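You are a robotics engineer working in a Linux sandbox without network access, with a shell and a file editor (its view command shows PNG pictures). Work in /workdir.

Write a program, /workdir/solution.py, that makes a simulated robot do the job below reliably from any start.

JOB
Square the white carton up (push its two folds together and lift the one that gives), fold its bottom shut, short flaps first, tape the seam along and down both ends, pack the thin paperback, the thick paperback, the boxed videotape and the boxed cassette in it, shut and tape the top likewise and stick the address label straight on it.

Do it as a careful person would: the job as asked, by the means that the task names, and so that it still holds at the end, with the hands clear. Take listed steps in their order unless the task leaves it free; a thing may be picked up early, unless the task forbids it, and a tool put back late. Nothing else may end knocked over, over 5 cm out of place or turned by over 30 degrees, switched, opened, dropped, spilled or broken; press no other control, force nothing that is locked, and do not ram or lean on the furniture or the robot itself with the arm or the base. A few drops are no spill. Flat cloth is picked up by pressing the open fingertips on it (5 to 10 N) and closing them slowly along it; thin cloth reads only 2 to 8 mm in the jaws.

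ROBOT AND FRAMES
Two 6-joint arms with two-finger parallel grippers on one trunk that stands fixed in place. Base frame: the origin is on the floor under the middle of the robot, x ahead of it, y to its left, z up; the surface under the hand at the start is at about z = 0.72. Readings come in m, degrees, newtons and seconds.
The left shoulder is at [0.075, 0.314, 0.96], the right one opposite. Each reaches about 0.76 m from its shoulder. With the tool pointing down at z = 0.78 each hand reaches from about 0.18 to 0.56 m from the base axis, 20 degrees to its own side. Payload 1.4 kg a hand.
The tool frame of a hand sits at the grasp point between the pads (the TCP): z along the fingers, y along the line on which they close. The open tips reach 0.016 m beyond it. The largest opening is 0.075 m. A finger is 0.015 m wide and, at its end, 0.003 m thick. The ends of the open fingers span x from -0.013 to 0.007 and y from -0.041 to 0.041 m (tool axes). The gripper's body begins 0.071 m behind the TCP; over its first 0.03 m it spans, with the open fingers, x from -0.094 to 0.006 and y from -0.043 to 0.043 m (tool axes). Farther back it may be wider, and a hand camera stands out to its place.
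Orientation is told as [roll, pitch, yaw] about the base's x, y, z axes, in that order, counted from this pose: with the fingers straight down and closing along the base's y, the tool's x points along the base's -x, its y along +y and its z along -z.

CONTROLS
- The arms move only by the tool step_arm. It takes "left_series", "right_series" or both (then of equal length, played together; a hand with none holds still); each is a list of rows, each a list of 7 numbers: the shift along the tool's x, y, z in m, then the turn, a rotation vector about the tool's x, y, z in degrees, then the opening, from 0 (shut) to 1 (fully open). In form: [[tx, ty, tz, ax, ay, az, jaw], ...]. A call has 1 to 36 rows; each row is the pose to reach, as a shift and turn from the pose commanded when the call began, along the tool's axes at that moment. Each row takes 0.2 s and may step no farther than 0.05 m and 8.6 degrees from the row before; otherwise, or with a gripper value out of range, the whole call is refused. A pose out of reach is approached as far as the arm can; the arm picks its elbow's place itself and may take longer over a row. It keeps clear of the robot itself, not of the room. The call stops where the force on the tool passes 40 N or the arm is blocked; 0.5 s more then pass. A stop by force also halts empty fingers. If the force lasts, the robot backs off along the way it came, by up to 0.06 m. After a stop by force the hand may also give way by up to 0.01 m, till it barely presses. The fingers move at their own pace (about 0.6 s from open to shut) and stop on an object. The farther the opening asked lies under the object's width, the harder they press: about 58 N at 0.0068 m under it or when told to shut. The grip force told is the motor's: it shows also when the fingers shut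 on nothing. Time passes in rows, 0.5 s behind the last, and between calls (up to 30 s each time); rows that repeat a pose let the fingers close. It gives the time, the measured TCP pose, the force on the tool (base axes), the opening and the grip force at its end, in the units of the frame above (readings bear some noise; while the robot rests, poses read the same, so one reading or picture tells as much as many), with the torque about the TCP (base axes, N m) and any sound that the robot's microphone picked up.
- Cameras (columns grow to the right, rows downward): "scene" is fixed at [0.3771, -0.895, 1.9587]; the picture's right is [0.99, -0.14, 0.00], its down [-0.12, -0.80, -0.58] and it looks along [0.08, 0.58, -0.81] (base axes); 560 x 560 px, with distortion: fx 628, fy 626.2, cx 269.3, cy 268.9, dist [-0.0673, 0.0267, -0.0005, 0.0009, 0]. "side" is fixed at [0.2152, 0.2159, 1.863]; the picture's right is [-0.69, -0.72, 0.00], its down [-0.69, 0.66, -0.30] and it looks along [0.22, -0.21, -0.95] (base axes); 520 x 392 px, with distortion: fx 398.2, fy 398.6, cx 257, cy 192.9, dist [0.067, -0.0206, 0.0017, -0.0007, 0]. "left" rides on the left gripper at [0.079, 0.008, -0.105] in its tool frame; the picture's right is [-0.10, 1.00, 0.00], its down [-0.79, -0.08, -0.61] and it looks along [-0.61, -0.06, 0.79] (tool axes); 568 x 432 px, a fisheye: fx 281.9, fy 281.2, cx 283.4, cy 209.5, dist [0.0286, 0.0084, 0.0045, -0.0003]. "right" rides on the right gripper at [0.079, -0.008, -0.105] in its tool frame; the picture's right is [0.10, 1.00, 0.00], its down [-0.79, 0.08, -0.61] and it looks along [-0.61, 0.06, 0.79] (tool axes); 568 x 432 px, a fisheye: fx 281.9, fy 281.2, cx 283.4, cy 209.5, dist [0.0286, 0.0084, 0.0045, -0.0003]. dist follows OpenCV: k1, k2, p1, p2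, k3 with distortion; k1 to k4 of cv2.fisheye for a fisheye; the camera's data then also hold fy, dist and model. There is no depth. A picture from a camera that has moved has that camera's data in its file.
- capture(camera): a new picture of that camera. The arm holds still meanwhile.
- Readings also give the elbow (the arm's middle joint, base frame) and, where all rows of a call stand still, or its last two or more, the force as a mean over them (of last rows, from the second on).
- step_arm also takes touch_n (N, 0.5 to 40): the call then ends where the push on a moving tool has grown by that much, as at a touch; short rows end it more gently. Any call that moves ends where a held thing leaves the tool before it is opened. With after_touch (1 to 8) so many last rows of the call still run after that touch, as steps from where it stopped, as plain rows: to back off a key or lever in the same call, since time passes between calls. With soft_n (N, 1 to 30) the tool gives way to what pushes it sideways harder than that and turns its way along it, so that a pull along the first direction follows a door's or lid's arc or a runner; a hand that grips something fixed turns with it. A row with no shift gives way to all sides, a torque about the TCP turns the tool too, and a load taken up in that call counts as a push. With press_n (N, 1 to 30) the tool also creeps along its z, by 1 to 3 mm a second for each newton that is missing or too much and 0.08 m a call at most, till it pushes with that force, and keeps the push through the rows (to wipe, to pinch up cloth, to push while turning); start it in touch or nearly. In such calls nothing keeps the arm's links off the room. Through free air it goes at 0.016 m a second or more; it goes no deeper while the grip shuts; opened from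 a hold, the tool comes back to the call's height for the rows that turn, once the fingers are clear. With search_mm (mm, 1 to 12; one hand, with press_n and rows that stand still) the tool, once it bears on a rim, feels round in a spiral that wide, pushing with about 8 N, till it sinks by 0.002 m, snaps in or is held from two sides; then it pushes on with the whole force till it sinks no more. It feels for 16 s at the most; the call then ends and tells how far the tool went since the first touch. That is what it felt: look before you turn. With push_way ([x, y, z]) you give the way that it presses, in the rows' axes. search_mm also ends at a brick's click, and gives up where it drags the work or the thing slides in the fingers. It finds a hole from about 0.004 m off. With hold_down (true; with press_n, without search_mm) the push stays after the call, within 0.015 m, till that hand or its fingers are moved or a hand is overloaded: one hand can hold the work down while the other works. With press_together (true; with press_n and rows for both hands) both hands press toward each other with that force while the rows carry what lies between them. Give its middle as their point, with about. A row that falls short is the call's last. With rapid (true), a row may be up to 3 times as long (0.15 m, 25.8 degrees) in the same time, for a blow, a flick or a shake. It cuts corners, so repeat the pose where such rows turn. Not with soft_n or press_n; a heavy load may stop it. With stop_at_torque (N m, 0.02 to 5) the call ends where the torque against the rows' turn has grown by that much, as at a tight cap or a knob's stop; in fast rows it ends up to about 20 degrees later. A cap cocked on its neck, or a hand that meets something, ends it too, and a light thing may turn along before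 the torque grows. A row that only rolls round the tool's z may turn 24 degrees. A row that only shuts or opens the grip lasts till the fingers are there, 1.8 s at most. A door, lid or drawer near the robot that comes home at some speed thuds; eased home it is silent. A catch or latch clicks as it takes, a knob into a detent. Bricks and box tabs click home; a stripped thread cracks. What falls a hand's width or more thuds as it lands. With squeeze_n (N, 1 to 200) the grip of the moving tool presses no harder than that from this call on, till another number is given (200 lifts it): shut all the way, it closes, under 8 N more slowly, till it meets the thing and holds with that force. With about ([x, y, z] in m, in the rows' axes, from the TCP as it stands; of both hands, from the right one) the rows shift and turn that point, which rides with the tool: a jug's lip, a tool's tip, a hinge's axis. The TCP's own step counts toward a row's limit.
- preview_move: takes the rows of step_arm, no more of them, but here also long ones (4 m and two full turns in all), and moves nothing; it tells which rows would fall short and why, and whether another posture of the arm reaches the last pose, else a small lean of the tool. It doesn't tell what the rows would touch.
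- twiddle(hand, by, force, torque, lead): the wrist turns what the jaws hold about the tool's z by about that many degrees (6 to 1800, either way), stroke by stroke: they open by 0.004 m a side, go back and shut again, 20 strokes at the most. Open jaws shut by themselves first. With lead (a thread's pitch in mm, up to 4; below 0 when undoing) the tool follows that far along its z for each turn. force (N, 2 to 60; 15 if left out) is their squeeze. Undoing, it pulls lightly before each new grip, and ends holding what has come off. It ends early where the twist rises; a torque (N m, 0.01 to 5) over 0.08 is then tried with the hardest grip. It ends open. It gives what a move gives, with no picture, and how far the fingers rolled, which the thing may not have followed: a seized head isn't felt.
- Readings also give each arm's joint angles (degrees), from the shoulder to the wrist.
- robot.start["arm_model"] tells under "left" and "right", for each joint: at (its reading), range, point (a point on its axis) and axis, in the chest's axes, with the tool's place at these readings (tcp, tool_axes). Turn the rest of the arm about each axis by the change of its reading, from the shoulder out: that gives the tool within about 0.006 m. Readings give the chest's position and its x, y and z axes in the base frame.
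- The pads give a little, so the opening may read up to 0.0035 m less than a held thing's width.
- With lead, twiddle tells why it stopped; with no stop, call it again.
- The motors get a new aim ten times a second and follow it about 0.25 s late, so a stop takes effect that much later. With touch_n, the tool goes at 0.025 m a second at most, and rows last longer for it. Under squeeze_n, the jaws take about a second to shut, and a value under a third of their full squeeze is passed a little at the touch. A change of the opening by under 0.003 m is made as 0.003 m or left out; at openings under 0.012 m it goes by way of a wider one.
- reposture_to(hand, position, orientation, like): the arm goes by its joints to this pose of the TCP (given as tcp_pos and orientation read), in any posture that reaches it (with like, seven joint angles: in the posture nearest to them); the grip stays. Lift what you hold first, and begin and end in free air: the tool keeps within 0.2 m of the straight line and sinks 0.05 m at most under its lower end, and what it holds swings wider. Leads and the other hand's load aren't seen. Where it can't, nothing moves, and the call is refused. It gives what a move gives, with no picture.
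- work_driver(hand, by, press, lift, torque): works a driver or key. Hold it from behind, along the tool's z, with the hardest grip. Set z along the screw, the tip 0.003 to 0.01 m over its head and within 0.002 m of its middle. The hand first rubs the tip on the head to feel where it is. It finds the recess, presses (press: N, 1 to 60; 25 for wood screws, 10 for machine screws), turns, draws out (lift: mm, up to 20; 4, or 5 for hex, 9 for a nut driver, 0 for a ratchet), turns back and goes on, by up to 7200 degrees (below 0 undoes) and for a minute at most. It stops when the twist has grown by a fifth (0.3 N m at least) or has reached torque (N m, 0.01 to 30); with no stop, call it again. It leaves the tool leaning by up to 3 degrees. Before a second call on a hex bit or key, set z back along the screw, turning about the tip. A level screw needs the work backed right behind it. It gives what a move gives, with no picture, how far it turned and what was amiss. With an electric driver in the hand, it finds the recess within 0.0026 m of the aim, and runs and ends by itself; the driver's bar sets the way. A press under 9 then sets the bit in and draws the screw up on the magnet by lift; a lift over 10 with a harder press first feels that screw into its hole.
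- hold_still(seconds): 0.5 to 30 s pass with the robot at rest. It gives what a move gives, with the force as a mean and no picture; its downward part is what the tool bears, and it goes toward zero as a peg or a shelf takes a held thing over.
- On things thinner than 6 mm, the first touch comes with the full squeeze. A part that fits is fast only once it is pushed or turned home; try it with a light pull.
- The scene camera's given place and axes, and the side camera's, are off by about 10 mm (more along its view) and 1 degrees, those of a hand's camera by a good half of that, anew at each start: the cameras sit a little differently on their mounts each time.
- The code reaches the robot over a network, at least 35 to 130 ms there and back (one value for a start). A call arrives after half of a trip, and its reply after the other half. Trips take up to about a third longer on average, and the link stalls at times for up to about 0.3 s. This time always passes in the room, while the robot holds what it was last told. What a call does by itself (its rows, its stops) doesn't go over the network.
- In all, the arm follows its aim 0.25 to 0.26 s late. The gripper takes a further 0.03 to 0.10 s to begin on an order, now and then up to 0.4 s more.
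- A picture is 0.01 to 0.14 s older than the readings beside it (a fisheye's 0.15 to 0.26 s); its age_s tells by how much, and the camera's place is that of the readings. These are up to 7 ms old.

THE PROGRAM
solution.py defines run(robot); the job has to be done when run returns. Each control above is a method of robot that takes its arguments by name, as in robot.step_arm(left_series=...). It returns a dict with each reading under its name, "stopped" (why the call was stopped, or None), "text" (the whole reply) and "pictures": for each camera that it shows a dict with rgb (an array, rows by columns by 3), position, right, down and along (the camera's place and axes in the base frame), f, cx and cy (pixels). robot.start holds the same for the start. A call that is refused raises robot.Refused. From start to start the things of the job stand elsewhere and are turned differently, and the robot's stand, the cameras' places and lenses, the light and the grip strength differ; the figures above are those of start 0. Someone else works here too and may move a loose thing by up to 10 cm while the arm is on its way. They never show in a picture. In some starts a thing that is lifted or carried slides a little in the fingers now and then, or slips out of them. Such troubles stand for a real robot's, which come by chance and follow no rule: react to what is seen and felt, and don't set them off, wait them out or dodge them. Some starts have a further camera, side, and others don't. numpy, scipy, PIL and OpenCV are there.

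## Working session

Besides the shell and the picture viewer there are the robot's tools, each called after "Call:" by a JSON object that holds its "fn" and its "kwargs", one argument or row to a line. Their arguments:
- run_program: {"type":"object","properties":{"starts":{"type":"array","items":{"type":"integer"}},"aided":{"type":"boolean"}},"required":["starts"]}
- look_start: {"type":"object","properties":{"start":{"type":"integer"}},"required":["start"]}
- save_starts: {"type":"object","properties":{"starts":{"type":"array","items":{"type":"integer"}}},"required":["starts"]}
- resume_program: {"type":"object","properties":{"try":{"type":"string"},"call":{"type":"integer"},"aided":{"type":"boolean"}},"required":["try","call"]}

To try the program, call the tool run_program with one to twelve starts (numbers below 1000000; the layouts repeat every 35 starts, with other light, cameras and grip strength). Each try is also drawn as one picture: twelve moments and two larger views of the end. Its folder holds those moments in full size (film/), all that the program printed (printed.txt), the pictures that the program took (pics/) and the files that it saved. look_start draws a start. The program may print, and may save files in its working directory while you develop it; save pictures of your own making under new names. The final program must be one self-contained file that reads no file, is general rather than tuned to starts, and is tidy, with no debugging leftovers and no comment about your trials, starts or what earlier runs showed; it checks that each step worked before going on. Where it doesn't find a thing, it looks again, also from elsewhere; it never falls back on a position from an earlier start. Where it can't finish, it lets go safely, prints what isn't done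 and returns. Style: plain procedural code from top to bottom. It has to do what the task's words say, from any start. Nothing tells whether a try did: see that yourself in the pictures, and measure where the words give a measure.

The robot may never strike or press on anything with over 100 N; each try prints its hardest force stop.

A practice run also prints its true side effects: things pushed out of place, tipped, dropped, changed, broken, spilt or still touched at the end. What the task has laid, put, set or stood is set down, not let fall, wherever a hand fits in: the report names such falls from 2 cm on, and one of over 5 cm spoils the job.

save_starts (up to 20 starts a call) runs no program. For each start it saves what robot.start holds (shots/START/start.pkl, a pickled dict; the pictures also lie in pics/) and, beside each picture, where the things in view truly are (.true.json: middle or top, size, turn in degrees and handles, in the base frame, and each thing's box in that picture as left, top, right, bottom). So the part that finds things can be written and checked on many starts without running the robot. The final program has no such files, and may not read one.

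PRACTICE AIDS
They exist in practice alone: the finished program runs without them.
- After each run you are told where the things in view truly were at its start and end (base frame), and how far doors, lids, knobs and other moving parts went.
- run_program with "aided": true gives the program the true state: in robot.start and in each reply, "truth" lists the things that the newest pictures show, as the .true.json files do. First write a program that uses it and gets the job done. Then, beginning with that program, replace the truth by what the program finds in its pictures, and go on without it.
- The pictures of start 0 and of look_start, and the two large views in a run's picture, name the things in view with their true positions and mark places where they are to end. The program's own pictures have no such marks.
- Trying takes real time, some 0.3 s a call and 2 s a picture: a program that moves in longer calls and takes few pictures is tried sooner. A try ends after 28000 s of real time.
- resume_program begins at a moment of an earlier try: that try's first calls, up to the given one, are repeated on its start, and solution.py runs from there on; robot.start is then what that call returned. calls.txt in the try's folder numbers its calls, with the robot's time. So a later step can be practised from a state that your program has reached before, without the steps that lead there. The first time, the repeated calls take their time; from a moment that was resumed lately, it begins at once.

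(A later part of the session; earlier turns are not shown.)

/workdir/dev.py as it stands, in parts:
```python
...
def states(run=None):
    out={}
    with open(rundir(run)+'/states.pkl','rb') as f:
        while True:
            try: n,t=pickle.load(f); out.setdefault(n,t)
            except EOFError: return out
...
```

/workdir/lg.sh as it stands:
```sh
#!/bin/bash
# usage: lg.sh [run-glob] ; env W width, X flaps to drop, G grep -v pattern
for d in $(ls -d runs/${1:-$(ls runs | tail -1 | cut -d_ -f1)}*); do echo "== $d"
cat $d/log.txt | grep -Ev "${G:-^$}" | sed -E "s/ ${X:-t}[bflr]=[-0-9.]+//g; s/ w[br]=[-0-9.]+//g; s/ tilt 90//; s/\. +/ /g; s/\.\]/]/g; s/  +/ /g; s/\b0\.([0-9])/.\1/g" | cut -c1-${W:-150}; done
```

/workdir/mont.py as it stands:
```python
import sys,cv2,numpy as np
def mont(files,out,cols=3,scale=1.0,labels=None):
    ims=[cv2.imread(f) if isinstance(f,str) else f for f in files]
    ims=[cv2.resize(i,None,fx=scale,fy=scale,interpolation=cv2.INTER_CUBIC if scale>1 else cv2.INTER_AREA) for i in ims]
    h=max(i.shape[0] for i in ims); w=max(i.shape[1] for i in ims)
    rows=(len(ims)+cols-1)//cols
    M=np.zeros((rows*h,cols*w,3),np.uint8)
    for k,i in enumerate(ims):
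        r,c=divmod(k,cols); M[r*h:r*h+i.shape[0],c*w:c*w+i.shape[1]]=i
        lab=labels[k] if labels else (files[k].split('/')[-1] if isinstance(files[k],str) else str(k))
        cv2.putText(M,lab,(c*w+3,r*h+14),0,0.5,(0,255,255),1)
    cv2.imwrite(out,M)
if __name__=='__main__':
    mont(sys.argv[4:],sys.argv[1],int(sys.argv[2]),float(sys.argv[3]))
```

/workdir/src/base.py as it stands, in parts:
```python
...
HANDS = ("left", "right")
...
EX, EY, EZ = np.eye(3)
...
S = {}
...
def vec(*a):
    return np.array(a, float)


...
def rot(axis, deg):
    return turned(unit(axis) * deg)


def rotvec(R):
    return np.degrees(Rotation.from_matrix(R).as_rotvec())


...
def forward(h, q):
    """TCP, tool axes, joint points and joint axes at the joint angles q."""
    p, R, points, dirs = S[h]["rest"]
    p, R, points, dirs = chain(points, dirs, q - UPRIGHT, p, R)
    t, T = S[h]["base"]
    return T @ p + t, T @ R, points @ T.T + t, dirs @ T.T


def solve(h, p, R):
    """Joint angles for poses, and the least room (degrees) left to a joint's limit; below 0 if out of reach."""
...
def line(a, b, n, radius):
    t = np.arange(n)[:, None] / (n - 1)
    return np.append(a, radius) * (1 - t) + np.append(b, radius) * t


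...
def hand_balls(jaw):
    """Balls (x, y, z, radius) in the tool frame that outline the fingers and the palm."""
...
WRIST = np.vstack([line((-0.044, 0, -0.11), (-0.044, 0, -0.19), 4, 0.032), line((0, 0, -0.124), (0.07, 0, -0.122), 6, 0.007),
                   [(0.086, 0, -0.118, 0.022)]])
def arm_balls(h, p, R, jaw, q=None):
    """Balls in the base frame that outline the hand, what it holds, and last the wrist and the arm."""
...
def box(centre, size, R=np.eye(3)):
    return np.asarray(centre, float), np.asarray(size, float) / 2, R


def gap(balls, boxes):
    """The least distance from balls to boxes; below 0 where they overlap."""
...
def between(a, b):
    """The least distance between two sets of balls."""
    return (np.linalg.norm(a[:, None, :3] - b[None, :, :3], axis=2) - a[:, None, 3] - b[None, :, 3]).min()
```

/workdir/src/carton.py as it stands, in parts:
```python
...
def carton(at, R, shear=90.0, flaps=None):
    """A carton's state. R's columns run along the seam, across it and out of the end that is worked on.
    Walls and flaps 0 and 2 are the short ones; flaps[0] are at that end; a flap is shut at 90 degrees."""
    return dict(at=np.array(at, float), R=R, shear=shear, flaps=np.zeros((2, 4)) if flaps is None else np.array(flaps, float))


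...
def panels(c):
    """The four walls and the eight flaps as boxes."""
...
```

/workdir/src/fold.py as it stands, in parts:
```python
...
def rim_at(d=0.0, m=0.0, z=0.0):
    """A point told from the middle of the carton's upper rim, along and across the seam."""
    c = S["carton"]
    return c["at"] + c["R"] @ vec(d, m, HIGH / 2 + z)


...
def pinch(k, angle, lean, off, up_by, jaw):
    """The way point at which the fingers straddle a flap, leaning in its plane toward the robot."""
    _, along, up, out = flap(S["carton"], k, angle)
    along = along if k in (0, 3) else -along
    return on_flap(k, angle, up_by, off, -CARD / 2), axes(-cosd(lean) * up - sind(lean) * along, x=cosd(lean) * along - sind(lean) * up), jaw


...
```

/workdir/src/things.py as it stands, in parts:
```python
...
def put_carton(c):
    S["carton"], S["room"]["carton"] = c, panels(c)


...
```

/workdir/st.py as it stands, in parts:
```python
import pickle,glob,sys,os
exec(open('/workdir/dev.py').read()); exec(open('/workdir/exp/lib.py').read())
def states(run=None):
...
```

```bash
cd /workdir && cat > /tmp/a.py <<'E'
exec(open('/workdir/dev.py').read())
out=pickle.load(open('runs/088_start9/preview.pkl','rb'))
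import collections
print(collections.Counter(re.sub(r'[-0-9.]+','#',t)[:160] for q,t in out).most_common(6))
h='right'
X=[]
for q,t in out:
    p,R,pts,dirs=forward(h,q)
    bad='body' in t; oth=('short' in t) and not bad
    X.append((q,p,R,pts,bad,oth))
for lo in range(124,168,4):
    s=[x for x in X if lo<=x[0][2]<lo+4]; print(lo,len(s),sum(x[4] for x in s),sum(x[5] for x in s))
print(S[h]['rest'][2])
E
python3 /tmp/a.py
```

```text
[('every row is in reach', 381), ("right hand would fall short: row # (row #: the arm would meet the robot's body; short by # m and # degrees; no clear posture reaches the last pose from here; it", 49), ("right hand would fall short: row # (row #: the arm would meet the robot's body; short by # m and # degrees; no clear posture reaches the last pose from here)", 15), ("right hand would fall short: row # (row #: the arm would meet the robot's body; short by # m and # degrees; another posture of the arm reaches the last pose)", 4), ('right hand would fall short: row # (row #: joint # at its end (# is at the shoulder); short by # m and # degrees; no clear posture reaches the last pose from he', 1)]
124 32 2 0
128 66 6 0
132 47 1 0
136 42 3 0
140 53 3 0
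144 40 8 1
148 39 6 0
152 39 9 0
156 30 7 0
160 35 15 0
164 27 8 0
[[ 0.0598 -0.3001  0.9191]
 [ 0.0798 -0.3001  0.96  ]
 [ 0.0798 -0.3001  1.224 ]
 [ 0.3248 -0.3002  1.284 ]
 [ 0.3988 -0.3003  1.3234]
 [ 0.4341 -0.3003  1.2839]]
```

```bash
cd /workdir && cat >> /tmp/a.py <<'E'
B=[arm_balls(h,x[1],x[2],0.3,x[0]) for x in X]; bad=np.array([x[4] for x in X])
n=len(hand_balls(0.3))+len(WRIST)
rows=[]
for b,x in zip(B,X):
    w=b[:n+5]
    k=np.argmin(w[:,0]-w[:,3]); cam=b[n-1]
    rows.append((x[4],np.round(x[0]),np.round(1000*cam[:3]),np.round(1000*(w[k,0]-w[k,3])),k-n,np.round(1000*w[k,:3]),round(1000*between(b[:n],b[-7:]))))
rows.sort(key=lambda r:r[3])
for r in rows[:150:2]: print(*r)
print([ (r[3],r[4]) for r in rows[150:] if r[0]])
E
python3 /tmp/a.py | tail -77 | sed -E 's/\. +/ /g; s/\.\]/]/g; s/  +/ /g'
```

```text
 [ 0.4341 -0.3003 1.2839]]
False [ 67 -20 142 42 129 62] [ 68 -128 937] 46.0 -1 [ 68 -128 937] 91
False [ 57 -3 156 2 102 54] [ 74 -111 872] 52.0 -1 [ 74 -111 872] 103
True [ 66 8 164 32 123 -82] [ 229 -250 954] 67.0 -8 [ 99 -179 937] 33
False [ 78 15 139 -37 104 -67] [251 -24 933] 74.0 2 [ 114 -55 1020] 184
True [-18 -19 167 11 83 -28] [ 98 -371 873] 76.0 -1 [ 98 -371 873] 45
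False [ 73 1 144 -24 128 -30] [ 200 -111 925] 81.0 2 [ 121 -93 1059] 155
True [ 65 3 163 -22 103 -30] [ 178 -222 847] 83.0 2 [ 123 -165 1000] 85
True [ 78 38 125 -51 104 -62] [257 40 861] 84.0 2 [124 4 952] 210
False [ 65 -19 133 57 96 -81] [ 256 -196 1054] 87.0 -16 [ 103 -117 998] 103
True [ 55 20 163 -48 105 45] [ 110 -100 793] 88.0 -1 [ 110 -100 793] 101
False [ 73 3 132 45 122 -99] [ 268 -81 1043] 89.0 -8 [ 121 -58 1038] 137
True [ 68 26 154 3 123 -90] [ 258 -174 908] 89.0 -8 [ 121 -119 898] 108
False [ 44 -1 156 -5 91 64] [113 -87 892] 91.0 -1 [113 -87 892] 108
True [ 68 20 150 17 116 -34] [ 174 -246 905] 94.0 -8 [ 126 -106 923] 62
True [ 66 18 157 -5 101 -96] [ 272 -163 880] 96.0 2 [ 136 -133 973] 102
False [-19 -19 150 28 117 -45] [ 120 -430 990] 98.0 -1 [ 120 -430 990] 69
False [ 64 -12 147 -13 113 -8] [ 181 -131 918] 99.0 2 [ 139 -138 1087] 129
True [ 57 21 162 -45 90 10] [ 121 -164 783] 99.0 -1 [ 121 -164 783] 104
False [ 34 6 151 24 129 13] [ 122 -268 894] 100.0 -1 [ 122 -268 894] 19
True [ 53 6 167 -9 117 -107] [ 279 -229 937] 101.0 2 [ 141 -191 986] 59
True [ 7 -19 147 44 57 -21] [ 125 -304 952] 103.0 -1 [ 125 -304 952] -18
True [ 66 -1 147 11 108 -78] [ 270 -167 969] 104.0 2 [ 144 -116 1055] 129
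False [ 66 -2 143 33 116 -81] [ 264 -175 1006] 105.0 2 [ 145 -106 1069] 125
False [ 53 11 165 -52 117 -95] [ 290 -220 958] 108.0 2 [ 148 -182 979] 98
False [ 19 4 150 23 122 20] [ 134 -262 884] 112.0 -1 [ 134 -262 884] 35
True [ 62 13 153 -13 116 4] [ 136 -188 827] 112.0 2 [ 152 -127 993] 113
False [ 40 -16 166 -18 65 -24] [ 192 -226 851] 114.0 2 [ 154 -221 1032] 74
True [ 47 14 145 57 115 -108] [ 308 -228 935] 115.0 -16 [ 131 -234 899] 41
True [ 49 20 164 -4 107 -71] [ 231 -303 875] 116.0 -16 [ 132 -179 787] 69
True [ 58 22 132 3 88 18] [138 -97 852] 116.0 -1 [138 -97 852] 162
False [ 50 -16 149 23 129 66] [ 139 -112 897] 117.0 -1 [ 139 -112 897] 112
False [ 65 -5 131 20 107 -73] [ 285 -136 1038] 118.0 2 [ 158 -92 1128] 175
True [-23 17 160 -16 86 -43] [ 140 -427 818] 118.0 -1 [ 140 -427 818] 96
False [ 44 -18 159 12 116 -35] [ 179 -307 933] 119.0 2 [ 159 -203 1056] 46
False [ 27 23 138 37 107 9] [ 143 -252 912] 121.0 -1 [ 143 -252 912] 26
False [ 60 15 145 -29 56 -106] [318 0 909] 123.0 -16 [139 -6 889] 164
False [ 44 -6 151 3 93 88] [146 -38 943] 124.0 -1 [146 -38 943] 118
False [-13 -6 145 42 102 -50] [ 147 -430 980] 125.0 -1 [ 147 -430 980] 80
False [ 57 -11 142 -9 63 -21] [ 212 -104 927] 126.0 2 [ 166 -138 1103] 163
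True [ 58 21 151 -58 84 11] [174 -58 806] 130.0 2 [ 170 -123 971] 149
True [ 25 -10 168 21 104 -75] [ 199 -382 925] 131.0 2 [ 171 -247 1016] 31
False [ 64 7 130 42 115 -80] [ 287 -142 1017] 132.0 -8 [ 164 -59 1028] 159
False [ 65 15 133 -30 98 -45] [283 -51 905] 132.0 2 [ 172 -57 1038] 194
False [-14 -19 144 31 99 -39] [ 155 -415 979] 133.0 -1 [ 155 -415 979] 71
False [ 5 -17 168 -9 104 -47] [ 174 -395 896] 134.0 2 [ 174 -290 1027] 55
True [-25 6 159 -6 53 -30] [ 156 -368 819] 134.0 -1 [ 156 -368 819] 94
False [ 19 -11 168 -13 90 82] [ 188 -120 909] 135.0 2 [ 175 -260 1018] 59
True [ 53 28 130 -12 78 30] [158 -50 836] 136.0 -1 [158 -50 836] 197
False [ 43 -7 142 -21 70 61] [ 159 -40 1001] 137.0 -1 [ 159 -40 1001] 168
False [ 9 -19 165 -31 72 -27] [ 263 -310 878] 139.0 2 [ 179 -282 1041] 85
True [ 59 14 137 -10 115 28] [162 -63 847] 140.0 -1 [162 -63 847] 178
False [ 53 6 150 -45 108 -48] [ 298 -164 908] 141.0 2 [ 181 -140 1021] 150
True [-21 19 156 -15 67 -20] [ 164 -363 800] 142.0 -1 [ 164 -363 800] 115
False [ 62 4 128 -7 103 28] [164 -9 934] 142.0 -1 [164 -9 934] 200
False [-21 -1 167 -53 123 -49] [ 165 -456 897] 143.0 -1 [ 165 -456 897] 90
False [ -5 0 139 57 50 30] [ 166 -228 1043] 144.0 -1 [ 166 -228 1043] 49
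True [ 46 15 157 2 87 -47] [ 202 -285 845] 146.0 -16 [ 162 -110 825] 97
False [ 19 -8 165 -38 119 -68] [ 254 -369 950] 146.0 2 [ 186 -256 1020] 91
False [-21 -14 162 -17 95 1] [ 194 -355 862] 148.0 2 [ 188 -350 1040] 89
False [-28 -12 160 -20 95 -98] [ 213 -533 988] 149.0 2 [ 189 -370 1042] 100
False [-25 7 140 26 82 -3] [ 171 -351 912] 149.0 -1 [ 171 -351 912] 49
False [ 5 2 168 -38 110 -24] [ 191 -356 838] 150.0 2 [ 190 -289 994] 75
False [-29 -14 131 58 103 31] [ 174 -302 1012] 152.0 -1 [ 174 -302 1012] 43
False [-10 8 168 -58 80 -36] [ 251 -402 826] 153.0 2 [ 193 -324 981] 86
False [ 29 -9 158 -12 100 31] [ 175 -171 867] 153.0 -1 [ 175 -171 867] 101
True [-26 26 142 52 56 93] [ 322 -278 934] 153.0 -26 [ 169 -339 861] 80
False [ 32 -3 137 32 129 7] [ 176 -248 946] 154.0 -1 [ 176 -248 946] 44
False [ 6 15 129 60 102 -8] [ 177 -317 996] 155.0 -1 [ 177 -317 996] 24
True [ 28 -1 154 35 120 -96] [ 288 -333 981] 155.0 -16 [ 171 -251 870] 74
False [-11 -13 162 -25 90 -85] [ 262 -473 962] 155.0 2 [ 195 -327 1039] 94
False [ 44 -17 133 15 84 -44] [ 282 -203 1003] 156.0 2 [ 196 -169 1160] 164
False [ 11 -4 142 37 56 56] [ 178 -159 1021] 156.0 -1 [ 178 -159 1021] 108
False [ 49 4 146 -36 124 -66] [ 307 -207 973] 158.0 2 [ 198 -141 1040] 163
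False [ 12 -9 162 -9 90 70] [ 208 -144 904] 159.0 2 [ 199 -271 1029] 80
False [ 28 -6 158 -40 96 8] [ 251 -184 868] 160.0 2 [ 200 -226 1034] 116
[(np.float64(160.0), np.int64(-16)), (np.float64(163.0), np.int64(-1)), (np.float64(165.0), np.int64(-16)), (np.float64(167.0), np.int64(-26)), (np.float64(167.0), np.int64(-1)), (np.float64(172.0), np.int64(-1)), (np.float64(174.0), np.int64(-1)), (np.float64(174.0), np.int64(-12)), (np.float64(176.0), np.int64(-16)), (np.float64(177.0), np.int64(-1))]
```

```bash
cd /workdir && cat > /tmp/b.py <<'E'
exec(open('/workdir/dev.py').read())
out=pickle.load(open('runs/088_start9/preview.pkl','rb')); h='right'
n=len(hand_balls(0.3))+len(WRIST)
B=[arm_balls(h,*forward(h,q)[:2],0.3,q)[:n+5] for q,t in out]; bad=np.array(['body' in t for q,t in out])
res=[]
for X0 in np.arange(0.12,0.2,0.01):
  for Z0 in np.arange(0.84,0.93,0.01):
    g=np.array([gap(b,[box((X0-0.2,0,Z0-0.2),(0.4,1.2,0.4))]) for b in B])
    res.append((((g<0)!=bad).sum(),((g>0)&bad).sum(),round(X0,3),round(Z0,3)))
res.sort(); print(res[:10])
X0,Z0=res[0][2:]
g=np.array([gap(b,[box((X0-0.2,0,Z0-0.2),(0.4,1.2,0.4))]) for b in B])
for i in np.flatnonzero((g<0)!=bad):
    b=B[i]; k=np.argmin([gap(b[j:j+1],[box((X0-0.2,0,Z0-0.2),(0.4,1.2,0.4))]) for j in range(len(b))])
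    print(bad[i],np.round(out[i][0]),round(1000*g[i]),k-n,np.round(1000*b[k]), round(1000*between(b[:n],line((0.06,-0.3,0.9),(0.06,-0.3,0.96),3,0.05))))
q=vec(18,9,154,-10,82,45); b=arm_balls(h,*forward(h,q)[:2],0.2,q)[:n+5]; print(gap(b,[box((X0-0.2,0,Z0-0.2),(0.4,1.2,0.4))]),b[n-1])
E
python3 /tmp/b.py | sed -E 's/\. +/ /g; s/\.\]/]/g; s/  +/ /g; s/np\.(int|float)64//g'
```

```text
[((21), (16), (0.16), (0.86)), ((22), (20), (0.16), (0.85)), ((24), (13), (0.17), (0.86)), ((24), (15), (0.17), (0.85)), ((24), (16), (0.16), (0.87)), ((26), (8), (0.18), (0.86)), ((27), (13), (0.18), (0.85)), ((28), (3), (0.19), (0.85)), ((28), (12), (0.17), (0.87)), ((28), (24), (0.17), (0.84))]
True [-22 -16 162 16 90 -74] 14 -12 [ 184 -378 878 16] 70
False [ 48 27 159 -21 114 -60] -1 -9 [ 189 -159 870 32] 103
True [-29 9 133 57 122 101] 23 -80 [ 183 -442 857 0] 120
True [ 66 -1 147 11 108 -78] 10 -32 [158 -74 870 0] 145
True [-14 25 154 -8 61 36] 3 -1 [ 185 -239 860 22] 73
True [-12 -2 154 25 104 59] 21 -1 [ 196 -232 884 22] 79
True [ 50 14 128 41 83 -24] 21 -62 [ 181 -123 862 0] 91
True [-30 11 141 46 77 36] 23 -103 [ 180 -336 870 0] 64
False [-25 19 167 -52 111 -60] -25 -1 [ 148 -475 857 22] 97
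True [ 63 6 137 4 76 -42] 20 -37 [177 28 870 0] 179
True [ 52 10 141 47 120 -26] 16 -15 [ 189 -150 874 16] 55
True [ 3 18 156 -11 126 41] 17 -1 [ 199 -253 789 22] 113
True [ 7 -19 147 44 57 -21] 34 -68 [ 192 -187 873 0] -7
False [ -2 22 147 20 96 6] -8 -1 [ 137 -295 874 22] 9
False [ 29 -9 158 -12 100 31] -6 -1 [ 175 -171 867 22] 103
True [ 67 -16 161 4 121 -32] 16 -60 [ 172 -162 870 0] 47
True [ 23 26 154 17 114 -63] 5 -16 [ 181 -234 787 16] 78
True [-12 3 154 29 59 -84] 7 -1 [ 189 -415 840 22] 73
True [-29 -16 161 28 71 48] 12 -102 [ 165 -309 870 0] 49
True [ 8 13 148 34 119 -110] 16 -16 [ 192 -296 857 16] 73
False [ 57 -3 156 2 102 54] -10 -1 [ 74 -111 872 22] 114
-0.001550307824694678 [ 0.1798 -0.1584 0.8651 0.022 ]
```

```bash
cd /workdir && cat > /tmp/b.py <<'E'
exec(open('/workdir/dev.py').read())
n=len(hand_balls(0.3))+len(WRIST)
T=[box((-0.03,0,0.665),(0.4,0.9,0.4))]
for run in sorted(glob.glob('runs/08[4-7]_*')):
    st=states(run[5:]); rows=[]
    for k,s in st.items():
        for h in HANDS:
            S[h]=dict(s[h],load=[]); m=S[h]
            b=arm_balls(h,m['p'],m['R'],0.3,m['q'])[:n+5]
            rows.append((round(1000*gap(b,T)),k,h[0],'meet' in s['last']['text']))
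    rows.sort(); print(run,rows[:4],[r for r in rows if r[3]][:3])
E
python3 /tmp/b.py
```

```text
runs/084_start9 [(168, 677, 'l', False), (176, 677, 'r', False), (176, 678, 'r', False), (176, 679, 'r', False)] []
runs/085_start0 [(13, 165, 'r', False), (15, 167, 'r', False), (15, 168, 'r', False), (15, 169, 'r', False)] []
runs/085_start1 [(-11, 561, 'l', False), (-9, 562, 'l', False), (-7, 469, 'l', False), (-7, 470, 'l', False)] []
runs/085_start2 [(-2, 128, 'r', False), (-1, 73, 'r', False), (0, 126, 'r', False), (1, 125, 'r', False)] []
runs/085_start3 [(-6, 446, 'l', False), (-6, 447, 'l', False), (-6, 448, 'l', False), (-6, 449, 'l', False)] [(24, 537, 'l', True), (24, 539, 'l', True), (24, 540, 'l', True)]
runs/086_start2 [(-1, 73, 'r', False), (0, 65, 'r', False), (0, 66, 'r', False), (0, 67, 'r', False)] []
runs/087_start0 [(-5, 293, 'r', False), (-4, 629, 'r', False), (-2, 672, 'r', False), (1, 555, 'l', False)] []
runs/087_start2 [(5, 48, 'r', False), (5, 49, 'r', False), (5, 50, 'r', False), (5, 51, 'r', False)] []
runs/087_start3 [(-12, 274, 'l', False), (-8, 275, 'l', False), (-8, 276, 'l', False), (-8, 277, 'l', False)] []
runs/087_start4 [(0, 647, 'r', False), (4, 601, 'r', False), (4, 630, 'l', False), (6, 143, 'l', False)] []
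runs/087_start5 [(-16, 76, 'r', True), (-16, 77, 'r', True), (-16, 78, 'r', False), (-16, 95, 'r', True)] [(-16, 76, 'r', True), (-16, 77, 'r', True), (-16, 95, 'r', True)]
runs/087_start6 [(18, 198, 'l', False), (18, 199, 'l', False), (18, 200, 'l', False), (18, 201, 'l', False)] []
```

```bash
cd /workdir && cat > /tmp/b.py <<'E'
exec(open('/workdir/dev.py').read())
for run in sorted(glob.glob('runs/08[4-7]_*')):
    st=states(run[5:])
    for k,s in st.items():
        t=s['last']['text']
        if 'out of reach' in t and 'start5' not in run:
            print(run,k,[l for l in t.split('\n') if 'out of reach' in l][0][:200], *[np.round(s[h]['q']) for h in HANDS], s.get('done',[''])[-1:])
E
python3 /tmp/b.py | sed -E 's/\. +/ /g; s/\.\]/]/g; s/  +/ /g; s/, approached as far as the arm can//' | awk '{k=$1; c[k]++; if(c[k]<=4) print}'; W=170 ./lg.sh 087_start4 | tail -32
```

```text
runs/085_start3 537 left hand out of reach: row 26 (row 26: the arm would meet the robot's body; short by 0.004 m and 0.0 degrees) [ 51 16 159 -55 131 70] [-19 34 91 56 90 -28] ['gun back']
runs/085_start3 539 left hand out of reach: row 1 (row 1: the arm would meet the robot's body; short by 0.007 m and 2.0 degrees) [ 51 16 159 -55 131 70] [ 10 64 60 46 40 -45] ['gun back']
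runs/085_start3 540 left hand out of reach: row 1 (row 1: the arm would meet the robot's body; short by 0.011 m and 3.0 degrees) [ 51 16 159 -55 131 70] [ 10 63 62 46 39 -44] ['gun back']
 R 582 [110 16 20 0 -4] is [109 2 12] [114 11 15] beta 19 trim [ 3 -0 -1] carton [2 1 2] -48.0
 see gun [-.9 -.6 1.1] .5955 .0218
 R 585 [140 -14 64 0 0] is [139 -3 -13] [142 3 -10] beta 64 trim [ 4 4 -2] carton [2 1 2] -48.0
 R 587 [126 -14 64 -4 0] is [127 -1 -16] [130 7 -14] beta 64 trim [ 4 5 -1] carton [2 1 2] -48.0
 R 589 [126 -35 64 -4 0] is [128 -3 -28] [130 7 -27] beta 64 trim [ 4 7 -5] carton [2 1 2] -48.0
 R 591 [126 -55 64 -4 0] is [126 -1 -53] [130 7 -51] beta 64 trim [ 4 8 -6] carton [2 0 2] -48.0
 R 593 [126 -55 28 -3 0] is [131 -8 -51] [135 -1 -49] beta 28 trim [ 4 14 -9] carton [2 0 2] -48.0
 see gun [ .3 .1 -.6] .6162 .0218
 R 596 [-40 80 0 0 0] is [-45 14 69] [-38 17 77] beta 0 trim [ 7 6 -1] carton [2 0 2] -48.0
 see gun [-0 -.2 .1] .618 .0218
 [off] t=937.1 n=608 at [448 -47 784] az 131.8 sh 90 fl [90 87 90 86] seen .66 | err [-4 -0 -2] -.3 | b23 f50 l87 l90 r87
#### mark top taped call 608 t 937.1
 find gun [ .255 -.402] 38.7 .23
 G taken n 619 handle [ 261 -399 757] 38.0 1 w .0218 grip [17 0 -4] true [11 1 -4] rot [-0 -.2 -.1] err [-8 3 -9] q [-16 23 139 20 89 -53]
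 G carried .025 n 621 handle [ 365 -349 778] -2.0 1 w .0218 grip [17 0 -4] true [11 0 -5] rot [ 0 .4 -.3] err [-5 -2 -6] q [ -8 35 109 35 89 -6]
#### mark gun back call 623 t 955.7
 carry [ .418 -.049 86.639 34.489 38.809 -.052 32.908 29.556 -.491] .0164
 [squeezed] t=973.2 n=634 at [448 -48 783] az 131.8 sh 91 fl [90 94 90 85] seen .66 | err [-2 -1 -2] -.3 | b23 f50 l87 l90 r87
 l tip [116 2 -71] err [ 25 -3 -19] rerr [-2 -8 -1] F [11 -1 -0] w .0
 r tip [-113 3 -75] err [-23 0 -11] rerr [-2 5 -1] F [-11 -5 -0] w .0
 [carried] t=986.3 n=642 at [419 -46 785] az 85.7 sh 90 fl [90 94 90 87] seen .57 | err [-1 -2 -0] -.4 | b23 f50 l87 l90 r87
 find label [ .388 -.469] -3.2 .37
 label (array([ .388, -.469, .72 ]), -3.25)
 A 646 [ 394 -470 803] yaw -2.0 tilt 0 [.076, .114, .0] [.802, .804] {}
 pinch [28 0] .022
 A 657 [ 374 -470 900] yaw -4.0 tilt 42 [.076, .114, .0] [.865, .936] {}
#### mark peeled call 657 t 1007.0
 A 671 [ 8 23 16] yaw 1.2848 tilt 7 [.076, .114, .0] [.846, .89] {}
 !! call 672 step_arm stopped in row 11 (left hand): the force on the tool passed its limit at 40 N (the readings are from after the stop); the commanded pose is now the 
 [labelled] t=1047.6 n=686 at [408 -1 785] az 58.0 sh 91 fl [90 96 90 85] seen .67 | err [ 1 -3 0] -.1 | b-0 f50 l87 l90 r87
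 A 686 [13 34 -4] yaw 7.0098 tilt 0 [.076, .114, .0] [.845, .851] {}
#### mark label call 686 t 1047.6
```

```bash
cd /workdir && for s in 0 1 2 3; do grep -E "^ +\[(76|creased|held|plugged)|l tip|drag" runs/085_start$s/log.txt | cut -c1-190 | sed -E 's/\. +/ /g; s/\.\]/]/g; s/  +/ /g' | grep -A1 -E "76\]|creased\]|held" | grep -v "^--" | head -14; echo; done; cat > /tmp/b.py <<'E'
exec(open('/workdir/dev.py').read())
for run,lo,hi in (('085_start1',120,160),):
    st=states(run)
    for k in range(lo,hi):
        if k not in st: continue
        s=st[k]; S.update(s); c=S['carton']; T=s['truth']; m=S['left']
        fl=' '.join(f"{n.split()[2][0]}{t['now']:.0f}" for n,t in sorted(T.items()) if t['fresh'] and 'bottom flap' in n)
        t=T.get('white carton',{})
        print(k,s['last']['time'],np.round(1000*(m['p']-rim_at())@c['R']),'e',np.round(1000*(m['p']-m['aim'][0])@c['R']),np.round(rotvec(m['R']@m['aim'][1].T)@c['R']),'F',np.round(m['force']@c['R']),m['width'],fl,t.get('centre') if t.get('fresh') else '',t.get('yaw'),t.get('tilt'))
E
python3 /tmp/b.py | sed -E 's/\. +/ /g; s/\.\]/]/g; s/  +/ /g'
```

```text
 [76] t=224.0 n=121 at [466 -25 858] az 126.8 sh 88 fl [105 1 110 -1] seen 0.90 | err [ 2 -6 -1] -0.2 tilt 90 | b75 f-1 l88 l87 r89
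 [creased] t=227.1 n=125 at [483 -23 858] az 125.9 sh 88 fl [86 -1 88 42] seen 0.80 | err [-1 -0 -1] -2.2 tilt 90 | b42 f-1 l84 l87 r88
 [76] t=253.5 n=136 at [440 -15 858] az 138.0 sh 89 fl [91 76 88 36] seen 0.85 | err [ 1 1 -1] 3.0 tilt 90 | b36 f75 l89 l88 r88
 [creased] t=256.7 n=140 at [431 -37 858] az 134.9 sh 89 fl [89 44 88 36] seen 0.86 | err [-2 -0 -1] -0.1 tilt 90 | b36 f43 l88 l88 r87
 [held] t=263.6 n=145 at [432 -36 857] az 134.6 sh 90 fl [90 87 90 87] seen 0.84 | err [-1 -2 -2] -0.5 tilt 90 | b90 f90 l90 l89 r90
 l tip [48 1 4] err [-57 -4 61] rerr [-1 18 -0] F [-1 -0 17] w 0.0439

 [76] t=230.9 n=122 at [465 -37 856] az 123.6 sh 92 fl [104 -1 110 -3] seen 0.90 | err [-2 -5 -4] -0.6 tilt 89 | b75 f-1 l89 l90 r89
 [creased] t=234.3 n=126 at [482 -33 856] az 125.1 sh 91 fl [87 -0 86 41] seen 0.88 | err [-2 -0 -3] -0.1 tilt 90 | b42 f-1 l86 l90 r86
 [76] t=261.6 n=137 at [440 -15 858] az 138.0 sh 90 fl [89 78 87 41] seen 0.85 | err [ 2 6 -2] 0.8 tilt 90 | b42 f74 l89 l90 r89
 [creased] t=265.0 n=141 at [435 -36 856] az 136.1 sh 90 fl [89 44 86 42] seen 0.82 | err [-2 -1 -3] -0.1 tilt 90 | b42 f42 l86 l90 r86
 [held] t=272.3 n=146 at [436 -35 856] az 136.0 sh 91 fl [90 93 90 85] seen 0.86 | err [-2 -2 -4] -0.2 tilt 90 | b90 f90 l90 l90 r90
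 l tip [48 1 3] err [-58 -3 61] rerr [-1 18 -0] F [ 0 -1 16] w 0.044
 [76] t=707.9 n=453 at [485 -43 785] az 128.1 sh 90 fl [100 1 110 3] seen 0.84 | err [-0 -0 -1] -1.1 tilt 90 | b-1 f73 l89 l90 r89
 [creased] t=711.2 n=457 at [485 -43 785] az 127.6 sh 90 fl [88 0 88 43] seen 0.79 | err [-2 0 -1] -0.6 tilt 90 | b-1 f39 l86 l90 r86
 [76] t=738.8 n=468 at [440 -15 786] az 138.0 sh 89 fl [88 60 88 33] seen 0.48 | err [ 12 -12 1] 9.8 tilt 90 | b72 f42 l88 l90 r88
 [creased] t=742.1 n=472 at [430 -25 785] az 128.5 sh 90 fl [88 45 88 43] seen 0.84 | err [-2 -1 -0] -0.7 tilt 90 | b39 f39 l86 l90 r86
 [held] t=749.4 n=477 at [430 -24 784] az 128.5 sh 91 fl [90 90 90 88] seen 0.91 | err [-1 -1 -1] -0.7 tilt 90 | b90 f90 l90 l90 r90
 l tip [49 -0 4] err [-56 -11 57] rerr [-4 17 -2] F [ 0 -0 17] w 0.044


 [76] t=228.7 n=120 at [456 -14 857] az 132.3 sh 90 fl [107 -2 113 -2] seen 0.93 | err [-1 -3 -2] -0.2 tilt 90 | b75 f-1 l88 l88 r89
 [creased] t=231.8 n=124 at [469 -9 857] az 133.5 sh 88 fl [84 -1 88 43] seen 0.89 | err [-0 -2 -2] -0.1 tilt 90 | b42 f-1 l84 l87 r88
 [76] t=258.3 n=135 at [440 -15 858] az 138.0 sh 88 fl [88 73 88 37] seen 0.31 | err [ 3 7 -1] 1.5 tilt 90 | b36 f75 l89 l88 r88
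 [creased] t=261.5 n=139 at [434 -31 858] az 136.3 sh 88 fl [85 43 88 38] seen 0.90 | err [ 0 -1 -2] -0.2 tilt 90 | b36 f43 l88 l88 r88
 [held] t=268.4 n=144 at [434 -31 858] az 136.7 sh 88 fl [90 90 90 89] seen 0.92 | err [ 1 -1 -2] 0.1 tilt 90 | b90 f90 l90 l88 r90
 l tip [47 -1 3] err [-57 -2 62] rerr [-1 18 -0] F [ 0 0 18] w 0.0444
 [76] t=674.3 n=430 at [462 -25 786] az 132.5 sh 92 fl [100 -3 110 1] seen 0.95 | err [ 3 -2 -1] -1.0 tilt 90 | b-1 f69 l89 l88 r88
 [creased] t=677.4 n=434 at [463 -26 786] az 132.0 sh 93 fl [88 -0 88 43] seen 0.88 | err [-1 -0 1] -0.5 tilt 90 | b-1 f37 l88 l88 r83
 [76] t=703.7 n=445 at [440 -15 786] az 138.0 sh 93 fl [88 76 88 40] seen 0.49 | err [ 26 -10 1] 10.5 tilt 90 | b71 f34 l88 l90 r88
 [creased] t=706.8 n=449 at [438 -29 788] az 128.5 sh 91 fl [88 46 88 38] seen 0.86 | err [ 0 -1 3] -0.0 tilt 90 | b38 f34 l86 l90 r86
 [held] t=713.7 n=454 at [438 -29 787] az 128.4 sh 91 fl [90 92 90 89] seen 0.93 | err [ 0 -1 2] -0.1 tilt 90 | b90 f90 l90 l90 r90
 l tip [48 1 4] err [-57 -10 58] rerr [-4 17 -2] F [ 0 0 17] w 0.0435

120 230.9 [100 -17 17] e [ 1 -0 1] [1 0 0] F [ 0 -0 1] 0.0028 b75 f-1 l89 r89 [0.401, -0.079, 0.86] -55.0 89
121 230.9 [100 -17 17] e [ 1 -0 1] [1 0 0] F [ 0 -0 1] 0.0028 b75 f-1 l89 r89 [0.401, -0.079, 0.86] -55.0 89
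122 230.9 [100 -17 17] e [ 1 -0 1] [1 0 0] F [ 0 -0 1] 0.0028 b75 f-1 l89 r89 [0.401, -0.079, 0.86] -55.0 89
123 234.3 [173 -38 46] e [-0 -4 2] [-0 1 1] F [-3 -1 -0] 0.0296 b42 f-1 l86 r86 [0.421, -0.072, 0.859] -54.0 90
124 234.3 [173 -38 46] e [-0 -4 2] [-0 1 1] F [-3 -1 -0] 0.0296 b42 f-1 l86 r86 [0.421, -0.072, 0.859] -54.0 90
125 234.3 [173 -38 46] e [-0 -4 2] [-0 1 1] F [-3 -1 -0] 0.0296 b42 f-1 l86 r86 [0.421, -0.072, 0.859] -54.0 90
126 234.3 [178 -26 47] e [-0 -4 2] [-0 1 1] F [-3 -1 -0] 0.0296 b42 f-1 l86 r86 [0.421, -0.072, 0.859] -54.0 90
127 237.7 [100 78 54] e [ 5 1 -6] [ 0 -1 -1] F [ 5 1 -0] 0.0376 b42 f-1 l86 r86 [0.421, -0.072, 0.859] -54.0 90
128 239.2 [99 77 54] e [ 4 0 -6] [ 0 -1 -0] F [4 2 0] 0.0024 b42 f-0 l86 r86 [0.421, -0.072, 0.859] -54.0 90
129 241.8 [96 24 34] e [ 1 -3 -2] [-1 -0 1] F [1 1 6] 0.0028 b42 f52 l87 r87 [0.433, -0.069, 0.86] -53.0 90
130 243.5 [94 14 16] e [-1 -3 -0] [-1 0 1] F [ 0 -0 4] 0.0024 b42 f74 l89 r89 [0.432, -0.072, 0.86] -54.0 90
131 243.5 [94 14 16] e [-1 -3 -0] [-1 0 1] F [ 0 -0 4] 0.0024 b42 f74 l89 r89 [0.432, -0.072, 0.86] -54.0 90
132 243.5 [94 14 16] e [-1 -3 -0] [-1 0 1] F [ 0 -0 4] 0.0024 b42 f74 l89 r89 [0.432, -0.072, 0.86] -54.0 90
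133 243.5 [ 53 -23 13] e [-2 -3 -0] [-1 1 1] F [ 0 -0 4] 0.0024 b42 f74 l89 r89 [0.432, -0.072, 0.86] -54.0 90
134 246.0 [96 18 13] e [ 1 1 -3] [-1 1 -1] F [-3 -3 1] 0.0024 b42 f75 l89 r89 [0.395, -0.066, 0.86] -43.0 90
135 261.6 [96 17 13] e [ 0 -1 -3] [-1 0 -0] F [-0 -2 -0] 0.0024 b42 f74 l89 r89 [0.397, -0.066, 0.86] -42.0 90
136 261.6 [96 17 13] e [ 0 -1 -3] [-1 0 -0] F [-0 -2 -0] 0.0024 b42 f74 l89 r89 [0.397, -0.066, 0.86] -42.0 90
137 261.6 [96 17 13] e [ 0 -1 -3] [-1 0 -0] F [-0 -2 -0] 0.0024 b42 f74 l89 r89 [0.397, -0.066, 0.86] -42.0 90
138 265.0 [164 32 46] e [-6 -3 2] [-0 1 1] F [-2 0 -0] 0.0296 b42 f42 l86 r86 [0.383, -0.088, 0.859] -43.0 90
139 265.0 [164 32 46] e [-6 -3 2] [-0 1 1] F [-2 0 -0] 0.0296 b42 f42 l86 r86 [0.383, -0.088, 0.859] -43.0 90
140 265.0 [164 32 46] e [-6 -3 2] [-0 1 1] F [-2 0 -0] 0.0296 b42 f42 l86 r86 [0.383, -0.088, 0.859] -43.0 90
141 265.0 [173 18 48] e [-6 -3 2] [-0 1 1] F [-2 0 -1] 0.0296 b42 f42 l86 r86 [0.383, -0.088, 0.859] -43.0 90
142 268.8 [69 0 61] e [ 5 0 -4] [ 1 -2 0] F [-1 -1 2] 0.0752 b42 f42 l86 r86 [0.383, -0.088, 0.859] -43.0 90
143 272.3 [61 -0 10] e [-58 -3 61] [-1 18 -0] F [ 0 -1 16] 0.044 b90 f90 l90 r90 [0.384, -0.088, 0.859] -43.0 90
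144 272.3 [61 -0 10] e [-58 -3 61] [-1 18 -0] F [ 0 -1 16] 0.044 b90 f90 l90 r90 [0.384, -0.088, 0.859] -43.0 90
145 272.3 [61 -0 10] e [-58 -3 61] [-1 18 -0] F [ 0 -1 16] 0.044 b90 f90 l90 r90 [0.384, -0.088, 0.859] -43.0 90
146 272.3 [61 1 11] e [-58 -3 61] [-1 18 -0] F [ 0 -1 16] 0.044 b90 f90 l90 r90 [0.384, -0.088, 0.859] -43.0 90
147 276.3 [60 0 11] e [-59 -4 61] [-1 18 -0] F [-1 -1 18] 0.044 b90 f90 l90 r90 [0.384, -0.088, 0.859] -43.0 90
148 276.3 [60 0 11] e [-59 -4 61] [-1 18 -0] F [-1 -1 18] 0.044 b90 f90 l90 r90 [0.384, -0.088, 0.859] -43.0 90
149 276.3 [60 0 11] e [-59 -4 61] [-1 18 -0] F [-1 -1 18] 0.044 b90 f90 l90 r90 [0.384, -0.088, 0.859] -43.0 90
150 276.3 [60 0 11] e [-59 -4 61] [-1 18 -0] F [-1 -1 18] 0.044 b90 f90 l90 r90 [0.384, -0.088, 0.859] -43.0 90
151 279.2 [60 0 11] e [-59 -4 61] [-1 18 -0] F [ 0 1 16] 0.044 b90 f90 l90 r90 [0.384, -0.088, 0.859] -43.0 90
152 280.1 [60 0 11] e [-59 -4 61] [-1 18 -0] F [-0 -1 16] 0.044 b90 f90 l90 r90 [0.384, -0.088, 0.859] -43.0 90
153 281.6 [60 0 11] e [-59 -4 61] [-1 18 -0] F [ 0 0 16] 0.044 b90 f90 l90 r90 [0.384, -0.088, 0.859] -43.0 90
154 282.4 [60 0 11] e [-59 -4 61] [-1 18 -0] F [-0 1 16] 0.044 b90 f90 l90 r90 [0.384, -0.088, 0.859] -43.0 90
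155 283.8 [60 0 11] e [-59 -4 61] [-1 18 -0] F [ 0 -1 17] 0.044 b90 f90 l90 r90 [0.384, -0.088, 0.859] -43.0 90
156 286.1 [60 0 11] e [-59 -4 61] [-1 18 -0] F [ 1 0 16] 0.044 b90 f90 l90 r90 [0.384, -0.088, 0.859] -43.0 90
157 286.1 [60 0 11] e [-59 -4 61] [-1 18 -0] F [ 1 0 16] 0.044 b90 f90 l90 r90 [0.384, -0.088, 0.859] -43.0 90
158 286.1 [60 0 11] e [-59 -4 61] [-1 18 -0] F [ 1 0 16] 0.044 b90 f90 l90 r90 [0.384, -0.088, 0.859] -43.0 90
159 287.8 [60 0 11] e [-59 -4 61] [-1 18 -0] F [-1 1 17] 0.044 b90 f90 l90 r90 [0.384, -0.088, 0.859] -43.0 90
```

```bash
cd /workdir && sed -i "s/for run,lo,hi in .*/for run,lo,hi in (('085_start1',449,473),('085_start3',434,450)):/; s/'bottom flap'/'top flap'/" /tmp/b.py && python3 /tmp/b.py | sed -E 's/\. +/ /g; s/\.\]/]/g; s/  +/ /g' | awk '{if($2!=p || 1) print; p=$2}' | awk '!s[$2 $3 $4 $5]++'
```

```text
449 690.4 [ 98 -27 36] e [ 2 0 -1] [2 0 0] F [ 3 -1 3] 0.0024 b-1 f52 l87 r87 [0.546, 0.011, 0.785] -51.0 90
450 692.3 [ 97 -17 17] e [1 0 0] [2 1 0] F [ 4 -0 3] 0.0028 b-1 f73 l89 r89 [0.546, 0.011, 0.785] -50.0 90
451 707.9 [ 96 -17 17] e [0 0 1] [2 2 0] F [3 1 3] 0.0028 b-1 f73 l89 r89 [0.546, 0.01, 0.785] -50.0 90
454 711.2 [173 -35 37] e [ 3 -0 -7] [ 1 -1 1] F [-3 -1 -3] 0.0296 b-1 f39 l86 r86 [0.546, 0.011, 0.785] -51.0 90
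457 711.2 [173 -33 38] e [ 3 -0 -7] [ 1 -1 1] F [-3 -1 -3] 0.0296 b-1 f39 l86 r86 [0.546, 0.011, 0.785] -51.0 90
458 714.9 [96 77 61] e [0 0 1] [-0 1 -0] F [ 5 -1 1] 0.0376 b-1 f39 l86 r86 [0.546, 0.011, 0.785] -51.0 90
459 716.3 [94 76 61] e [-1 -0 1] [0 0 0] F [4 1 2] 0.0024 b1 f39 l86 r86 [0.546, 0.011, 0.785] -51.0 90
460 718.9 [95 25 37] e [ 0 -3 0] [-2 1 0] F [4 2 6] 0.0028 b52 f38 l87 r87 [0.548, 0.011, 0.785] -52.0 90
461 720.6 [86 0 50] e [ -9 -17 34] [-15 14 1] F [11 -5 25] 0.0084 b47 f40 l87 r87 [0.563, 0.013, 0.784] -51.0 81
464 720.6 [ 33 -25 48] e [-12 -15 34] [-12 17 1] F [10 -7 25] 0.0084 b46 f40 l87 r87 [0.563, 0.013, 0.783] -51.0 80
465 723.1 [95 11 16] e [-2 -6 -0] [-3 3 1] F [-2 -3 -1] 0.0028 b72 f42 l88 r88 [0.495, 0.029, 0.785] -51.0 90
466 738.8 [96 12 15] e [-1 -5 -1] [-3 2 1] F [-1 -2 0] 0.0028 b72 f42 l88 r88 [0.494, 0.029, 0.785] -51.0 90
469 742.1 [168 32 45] e [-2 -2 0] [0 0 1] F [-3 -0 -2] 0.0296 b39 f39 l86 r86 [0.49, 0.029, 0.785] -50.0 90
472 742.1 [162 46 46] e [-2 -2 0] [0 0 1] F [-2 -1 -2] 0.0296 b39 f39 l86 r86 [0.49, 0.029, 0.785] -50.0 90
434 677.4 [177 -36 37] e [ 2 -3 -7] [ 0 -1 1] F [-3 0 -4] 0.0296 b-1 f37 l88 r83 [0.528, 0.024, 0.785] -48.0 90
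435 680.5 [92 74 62] e [-1 -3 2] [-1 1 0] F [ 5 -0 -0] 0.0376 b-1 f37 l88 r83 [0.528, 0.024, 0.785] -48.0 90
436 681.9 [92 76 62] e [-1 -1 2] [0 1 0] F [ 2 -0 2] 0.0026 b1 f37 l88 r83 [0.528, 0.024, 0.785] -48.0 90
437 684.5 [91 24 39] e [-1 -4 3] [-3 2 -0] F [8 2 9] 0.0027 b51 f31 l87 r87 [0.536, 0.022, 0.785] -48.0 89
438 686.2 [80 -3 56] e [-13 -21 40] [-15 17 2] F [10 -7 28] 0.0097 b45 f33 l86 r86 [0.554, 0.026, 0.783] -46.0 79
441 686.2 [ 54 -19 56] e [-15 -19 40] [-14 18 2] F [ 9 -8 28] 0.0097 b45 f33 l86 r86 [0.554, 0.026, 0.783] -46.0 79
442 688.1 [88 12 21] e [-4 -5 5] [-5 5 0] F [-3 -1 -0] 0.0031 b71 f34 l88 r88 [0.512, 0.016, 0.785] -53.0 90
443 703.7 [88 12 21] e [-4 -5 5] [-5 5 0] F [-2 -1 -0] 0.0031 b71 f34 l88 r88 [0.512, 0.016, 0.785] -53.0 90
446 706.8 [164 32 42] e [-2 -2 -3] [ 0 -1 1] F [-2 -0 -0] 0.0298 b38 f34 l86 r86 [0.508, 0.015, 0.785] -52.0 90
449 706.8 [167 48 40] e [-2 -3 -3] [ 1 -1 1] F [-1 -1 -0] 0.0298 b38 f34 l86 r86 [0.508, 0.015, 0.785] -52.0 90
```

```bash
cd /workdir && cat > /tmp/b.py <<'E'
exec(open('/workdir/dev.py').read())
st=states('085_start1')
S.update(st[457]); 
n=len(hand_balls(0.0))+len(WRIST)
for z in (0.785,0.858):
  for at,az in (((0.44,-0.035),134),((0.44,0.01),134),((0.485,-0.043),128)):
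    c=carton((*at,z),rot(EZ,az),90,[[88,0,88,36],[0]*4]); put_carton(c)
    print(z,at,az)
    for lean,off,up in ((62,0.096,0.06),(69,0.096,0.06),(76,0.096,0.06),(69,0.1,0.06),(69,0.1,0.05),(76,0.1,0.05)):
        out=[]
        for a in (0,40,54,62,70,76):
            p,R,j=pinch(1,a,lean,off,up,0.04)
            q,room=solve('left',p,R)
            b=arm_balls('left',p,R,0.0,q)
            out.append(f"{1000*gap(b,[panels(c)[7]]):.0f}/{room:.0f}")
        print('   ',lean,off,up,out)
E
python3 /tmp/b.py
```

```text
0.785 (0.44, -0.035) 134
    62 0.096 0.06 ['88/34', '26/32', '0/32', '-0/29', '1/18', '-1/10']
    69 0.096 0.06 ['87/28', '27/26', '1/24', '2/16', '1/7', '1/0']
    76 0.096 0.06 ['87/22', '28/20', '9/10', '10/4', '9/-3', '9/-8']
    69 0.1 0.06 ['89/27', '27/25', '5/23', '5/15', '5/6', '5/-0']
    69 0.1 0.05 ['86/26', '26/25', '9/21', '9/13', '8/5', '10/-2']
    76 0.1 0.05 ['87/21', '29/17', '16/7', '17/1', '16/-5', '17/-10']
0.785 (0.44, 0.01) 134
    62 0.096 0.06 ['88/26', '26/28', '0/29', '-0/30', '1/20', '-1/11']
    69 0.096 0.06 ['87/20', '27/22', '1/23', '2/16', '1/7', '1/-1']
    76 0.096 0.06 ['87/15', '28/17', '9/8', '10/2', '9/-5', '9/-11']
    69 0.1 0.06 ['89/19', '27/21', '5/23', '5/15', '5/6', '5/-1']
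    69 0.1 0.05 ['86/18', '26/20', '9/21', '9/13', '8/4', '10/-3']
    76 0.1 0.05 ['87/13', '29/15', '16/5', '17/-2', '16/-8', '17/-13']
0.785 (0.485, -0.043) 128
    62 0.096 0.06 ['88/40', '26/45', '0/36', '-0/32', '1/28', '-1/26']
    69 0.096 0.06 ['87/34', '27/40', '1/36', '2/29', '1/21', '1/15']
    76 0.096 0.06 ['87/29', '28/29', '9/21', '10/16', '9/11', '9/6']
    69 0.1 0.06 ['89/33', '27/39', '5/35', '5/29', '5/21', '5/14']
    69 0.1 0.05 ['86/33', '26/38', '9/33', '9/26', '8/19', '10/13']
    76 0.1 0.05 ['87/28', '29/26', '16/19', '17/14', '16/8', '17/4']
0.858 (0.44, -0.035) 134
    62 0.096 0.06 ['88/44', '26/39', '0/37', '-0/36', '1/35', '-1/27']
    69 0.096 0.06 ['87/37', '27/32', '1/31', '2/30', '1/27', '1/19']
    76 0.096 0.06 ['87/30', '28/26', '9/25', '10/25', '9/18', '9/11']
    69 0.1 0.06 ['89/36', '27/31', '5/30', '5/29', '5/26', '5/18']
    69 0.1 0.05 ['86/34', '26/30', '9/29', '9/28', '8/24', '10/17']
    76 0.1 0.05 ['87/28', '29/25', '16/23', '17/23', '16/16', '17/9']
0.858 (0.44, 0.01) 134
    62 0.096 0.06 ['88/37', '26/35', '0/34', '-0/33', '1/30', '-1/28']
    69 0.096 0.06 ['87/30', '27/28', '1/27', '2/26', '1/26', '1/19']
    76 0.096 0.06 ['87/23', '28/22', '9/21', '10/21', '9/17', '9/10']
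    69 0.1 0.06 ['89/29', '27/28', '5/26', '5/26', '5/25', '5/18']
    69 0.1 0.05 ['86/28', '26/26', '9/25', '9/24', '8/24', '10/17']
    76 0.1 0.05 ['87/21', '29/20', '16/19', '17/19', '16/15', '17/8']
0.858 (0.485, -0.043) 128
    62 0.096 0.06 ['88/50', '26/45', '0/36', '-0/32', '1/28', '-1/26']
    69 0.096 0.06 ['87/43', '27/45', '1/41', '2/38', '1/35', '1/29']
    76 0.096 0.06 ['87/36', '28/39', '9/39', '10/33', '9/26', '9/21']
    69 0.1 0.06 ['89/42', '27/45', '5/41', '5/37', '5/35', '5/29']
    69 0.1 0.05 ['86/40', '26/43', '9/42', '9/38', '8/34', '10/27']
    76 0.1 0.05 ['87/34', '29/37', '16/37', '17/31', '16/24', '17/19']
```

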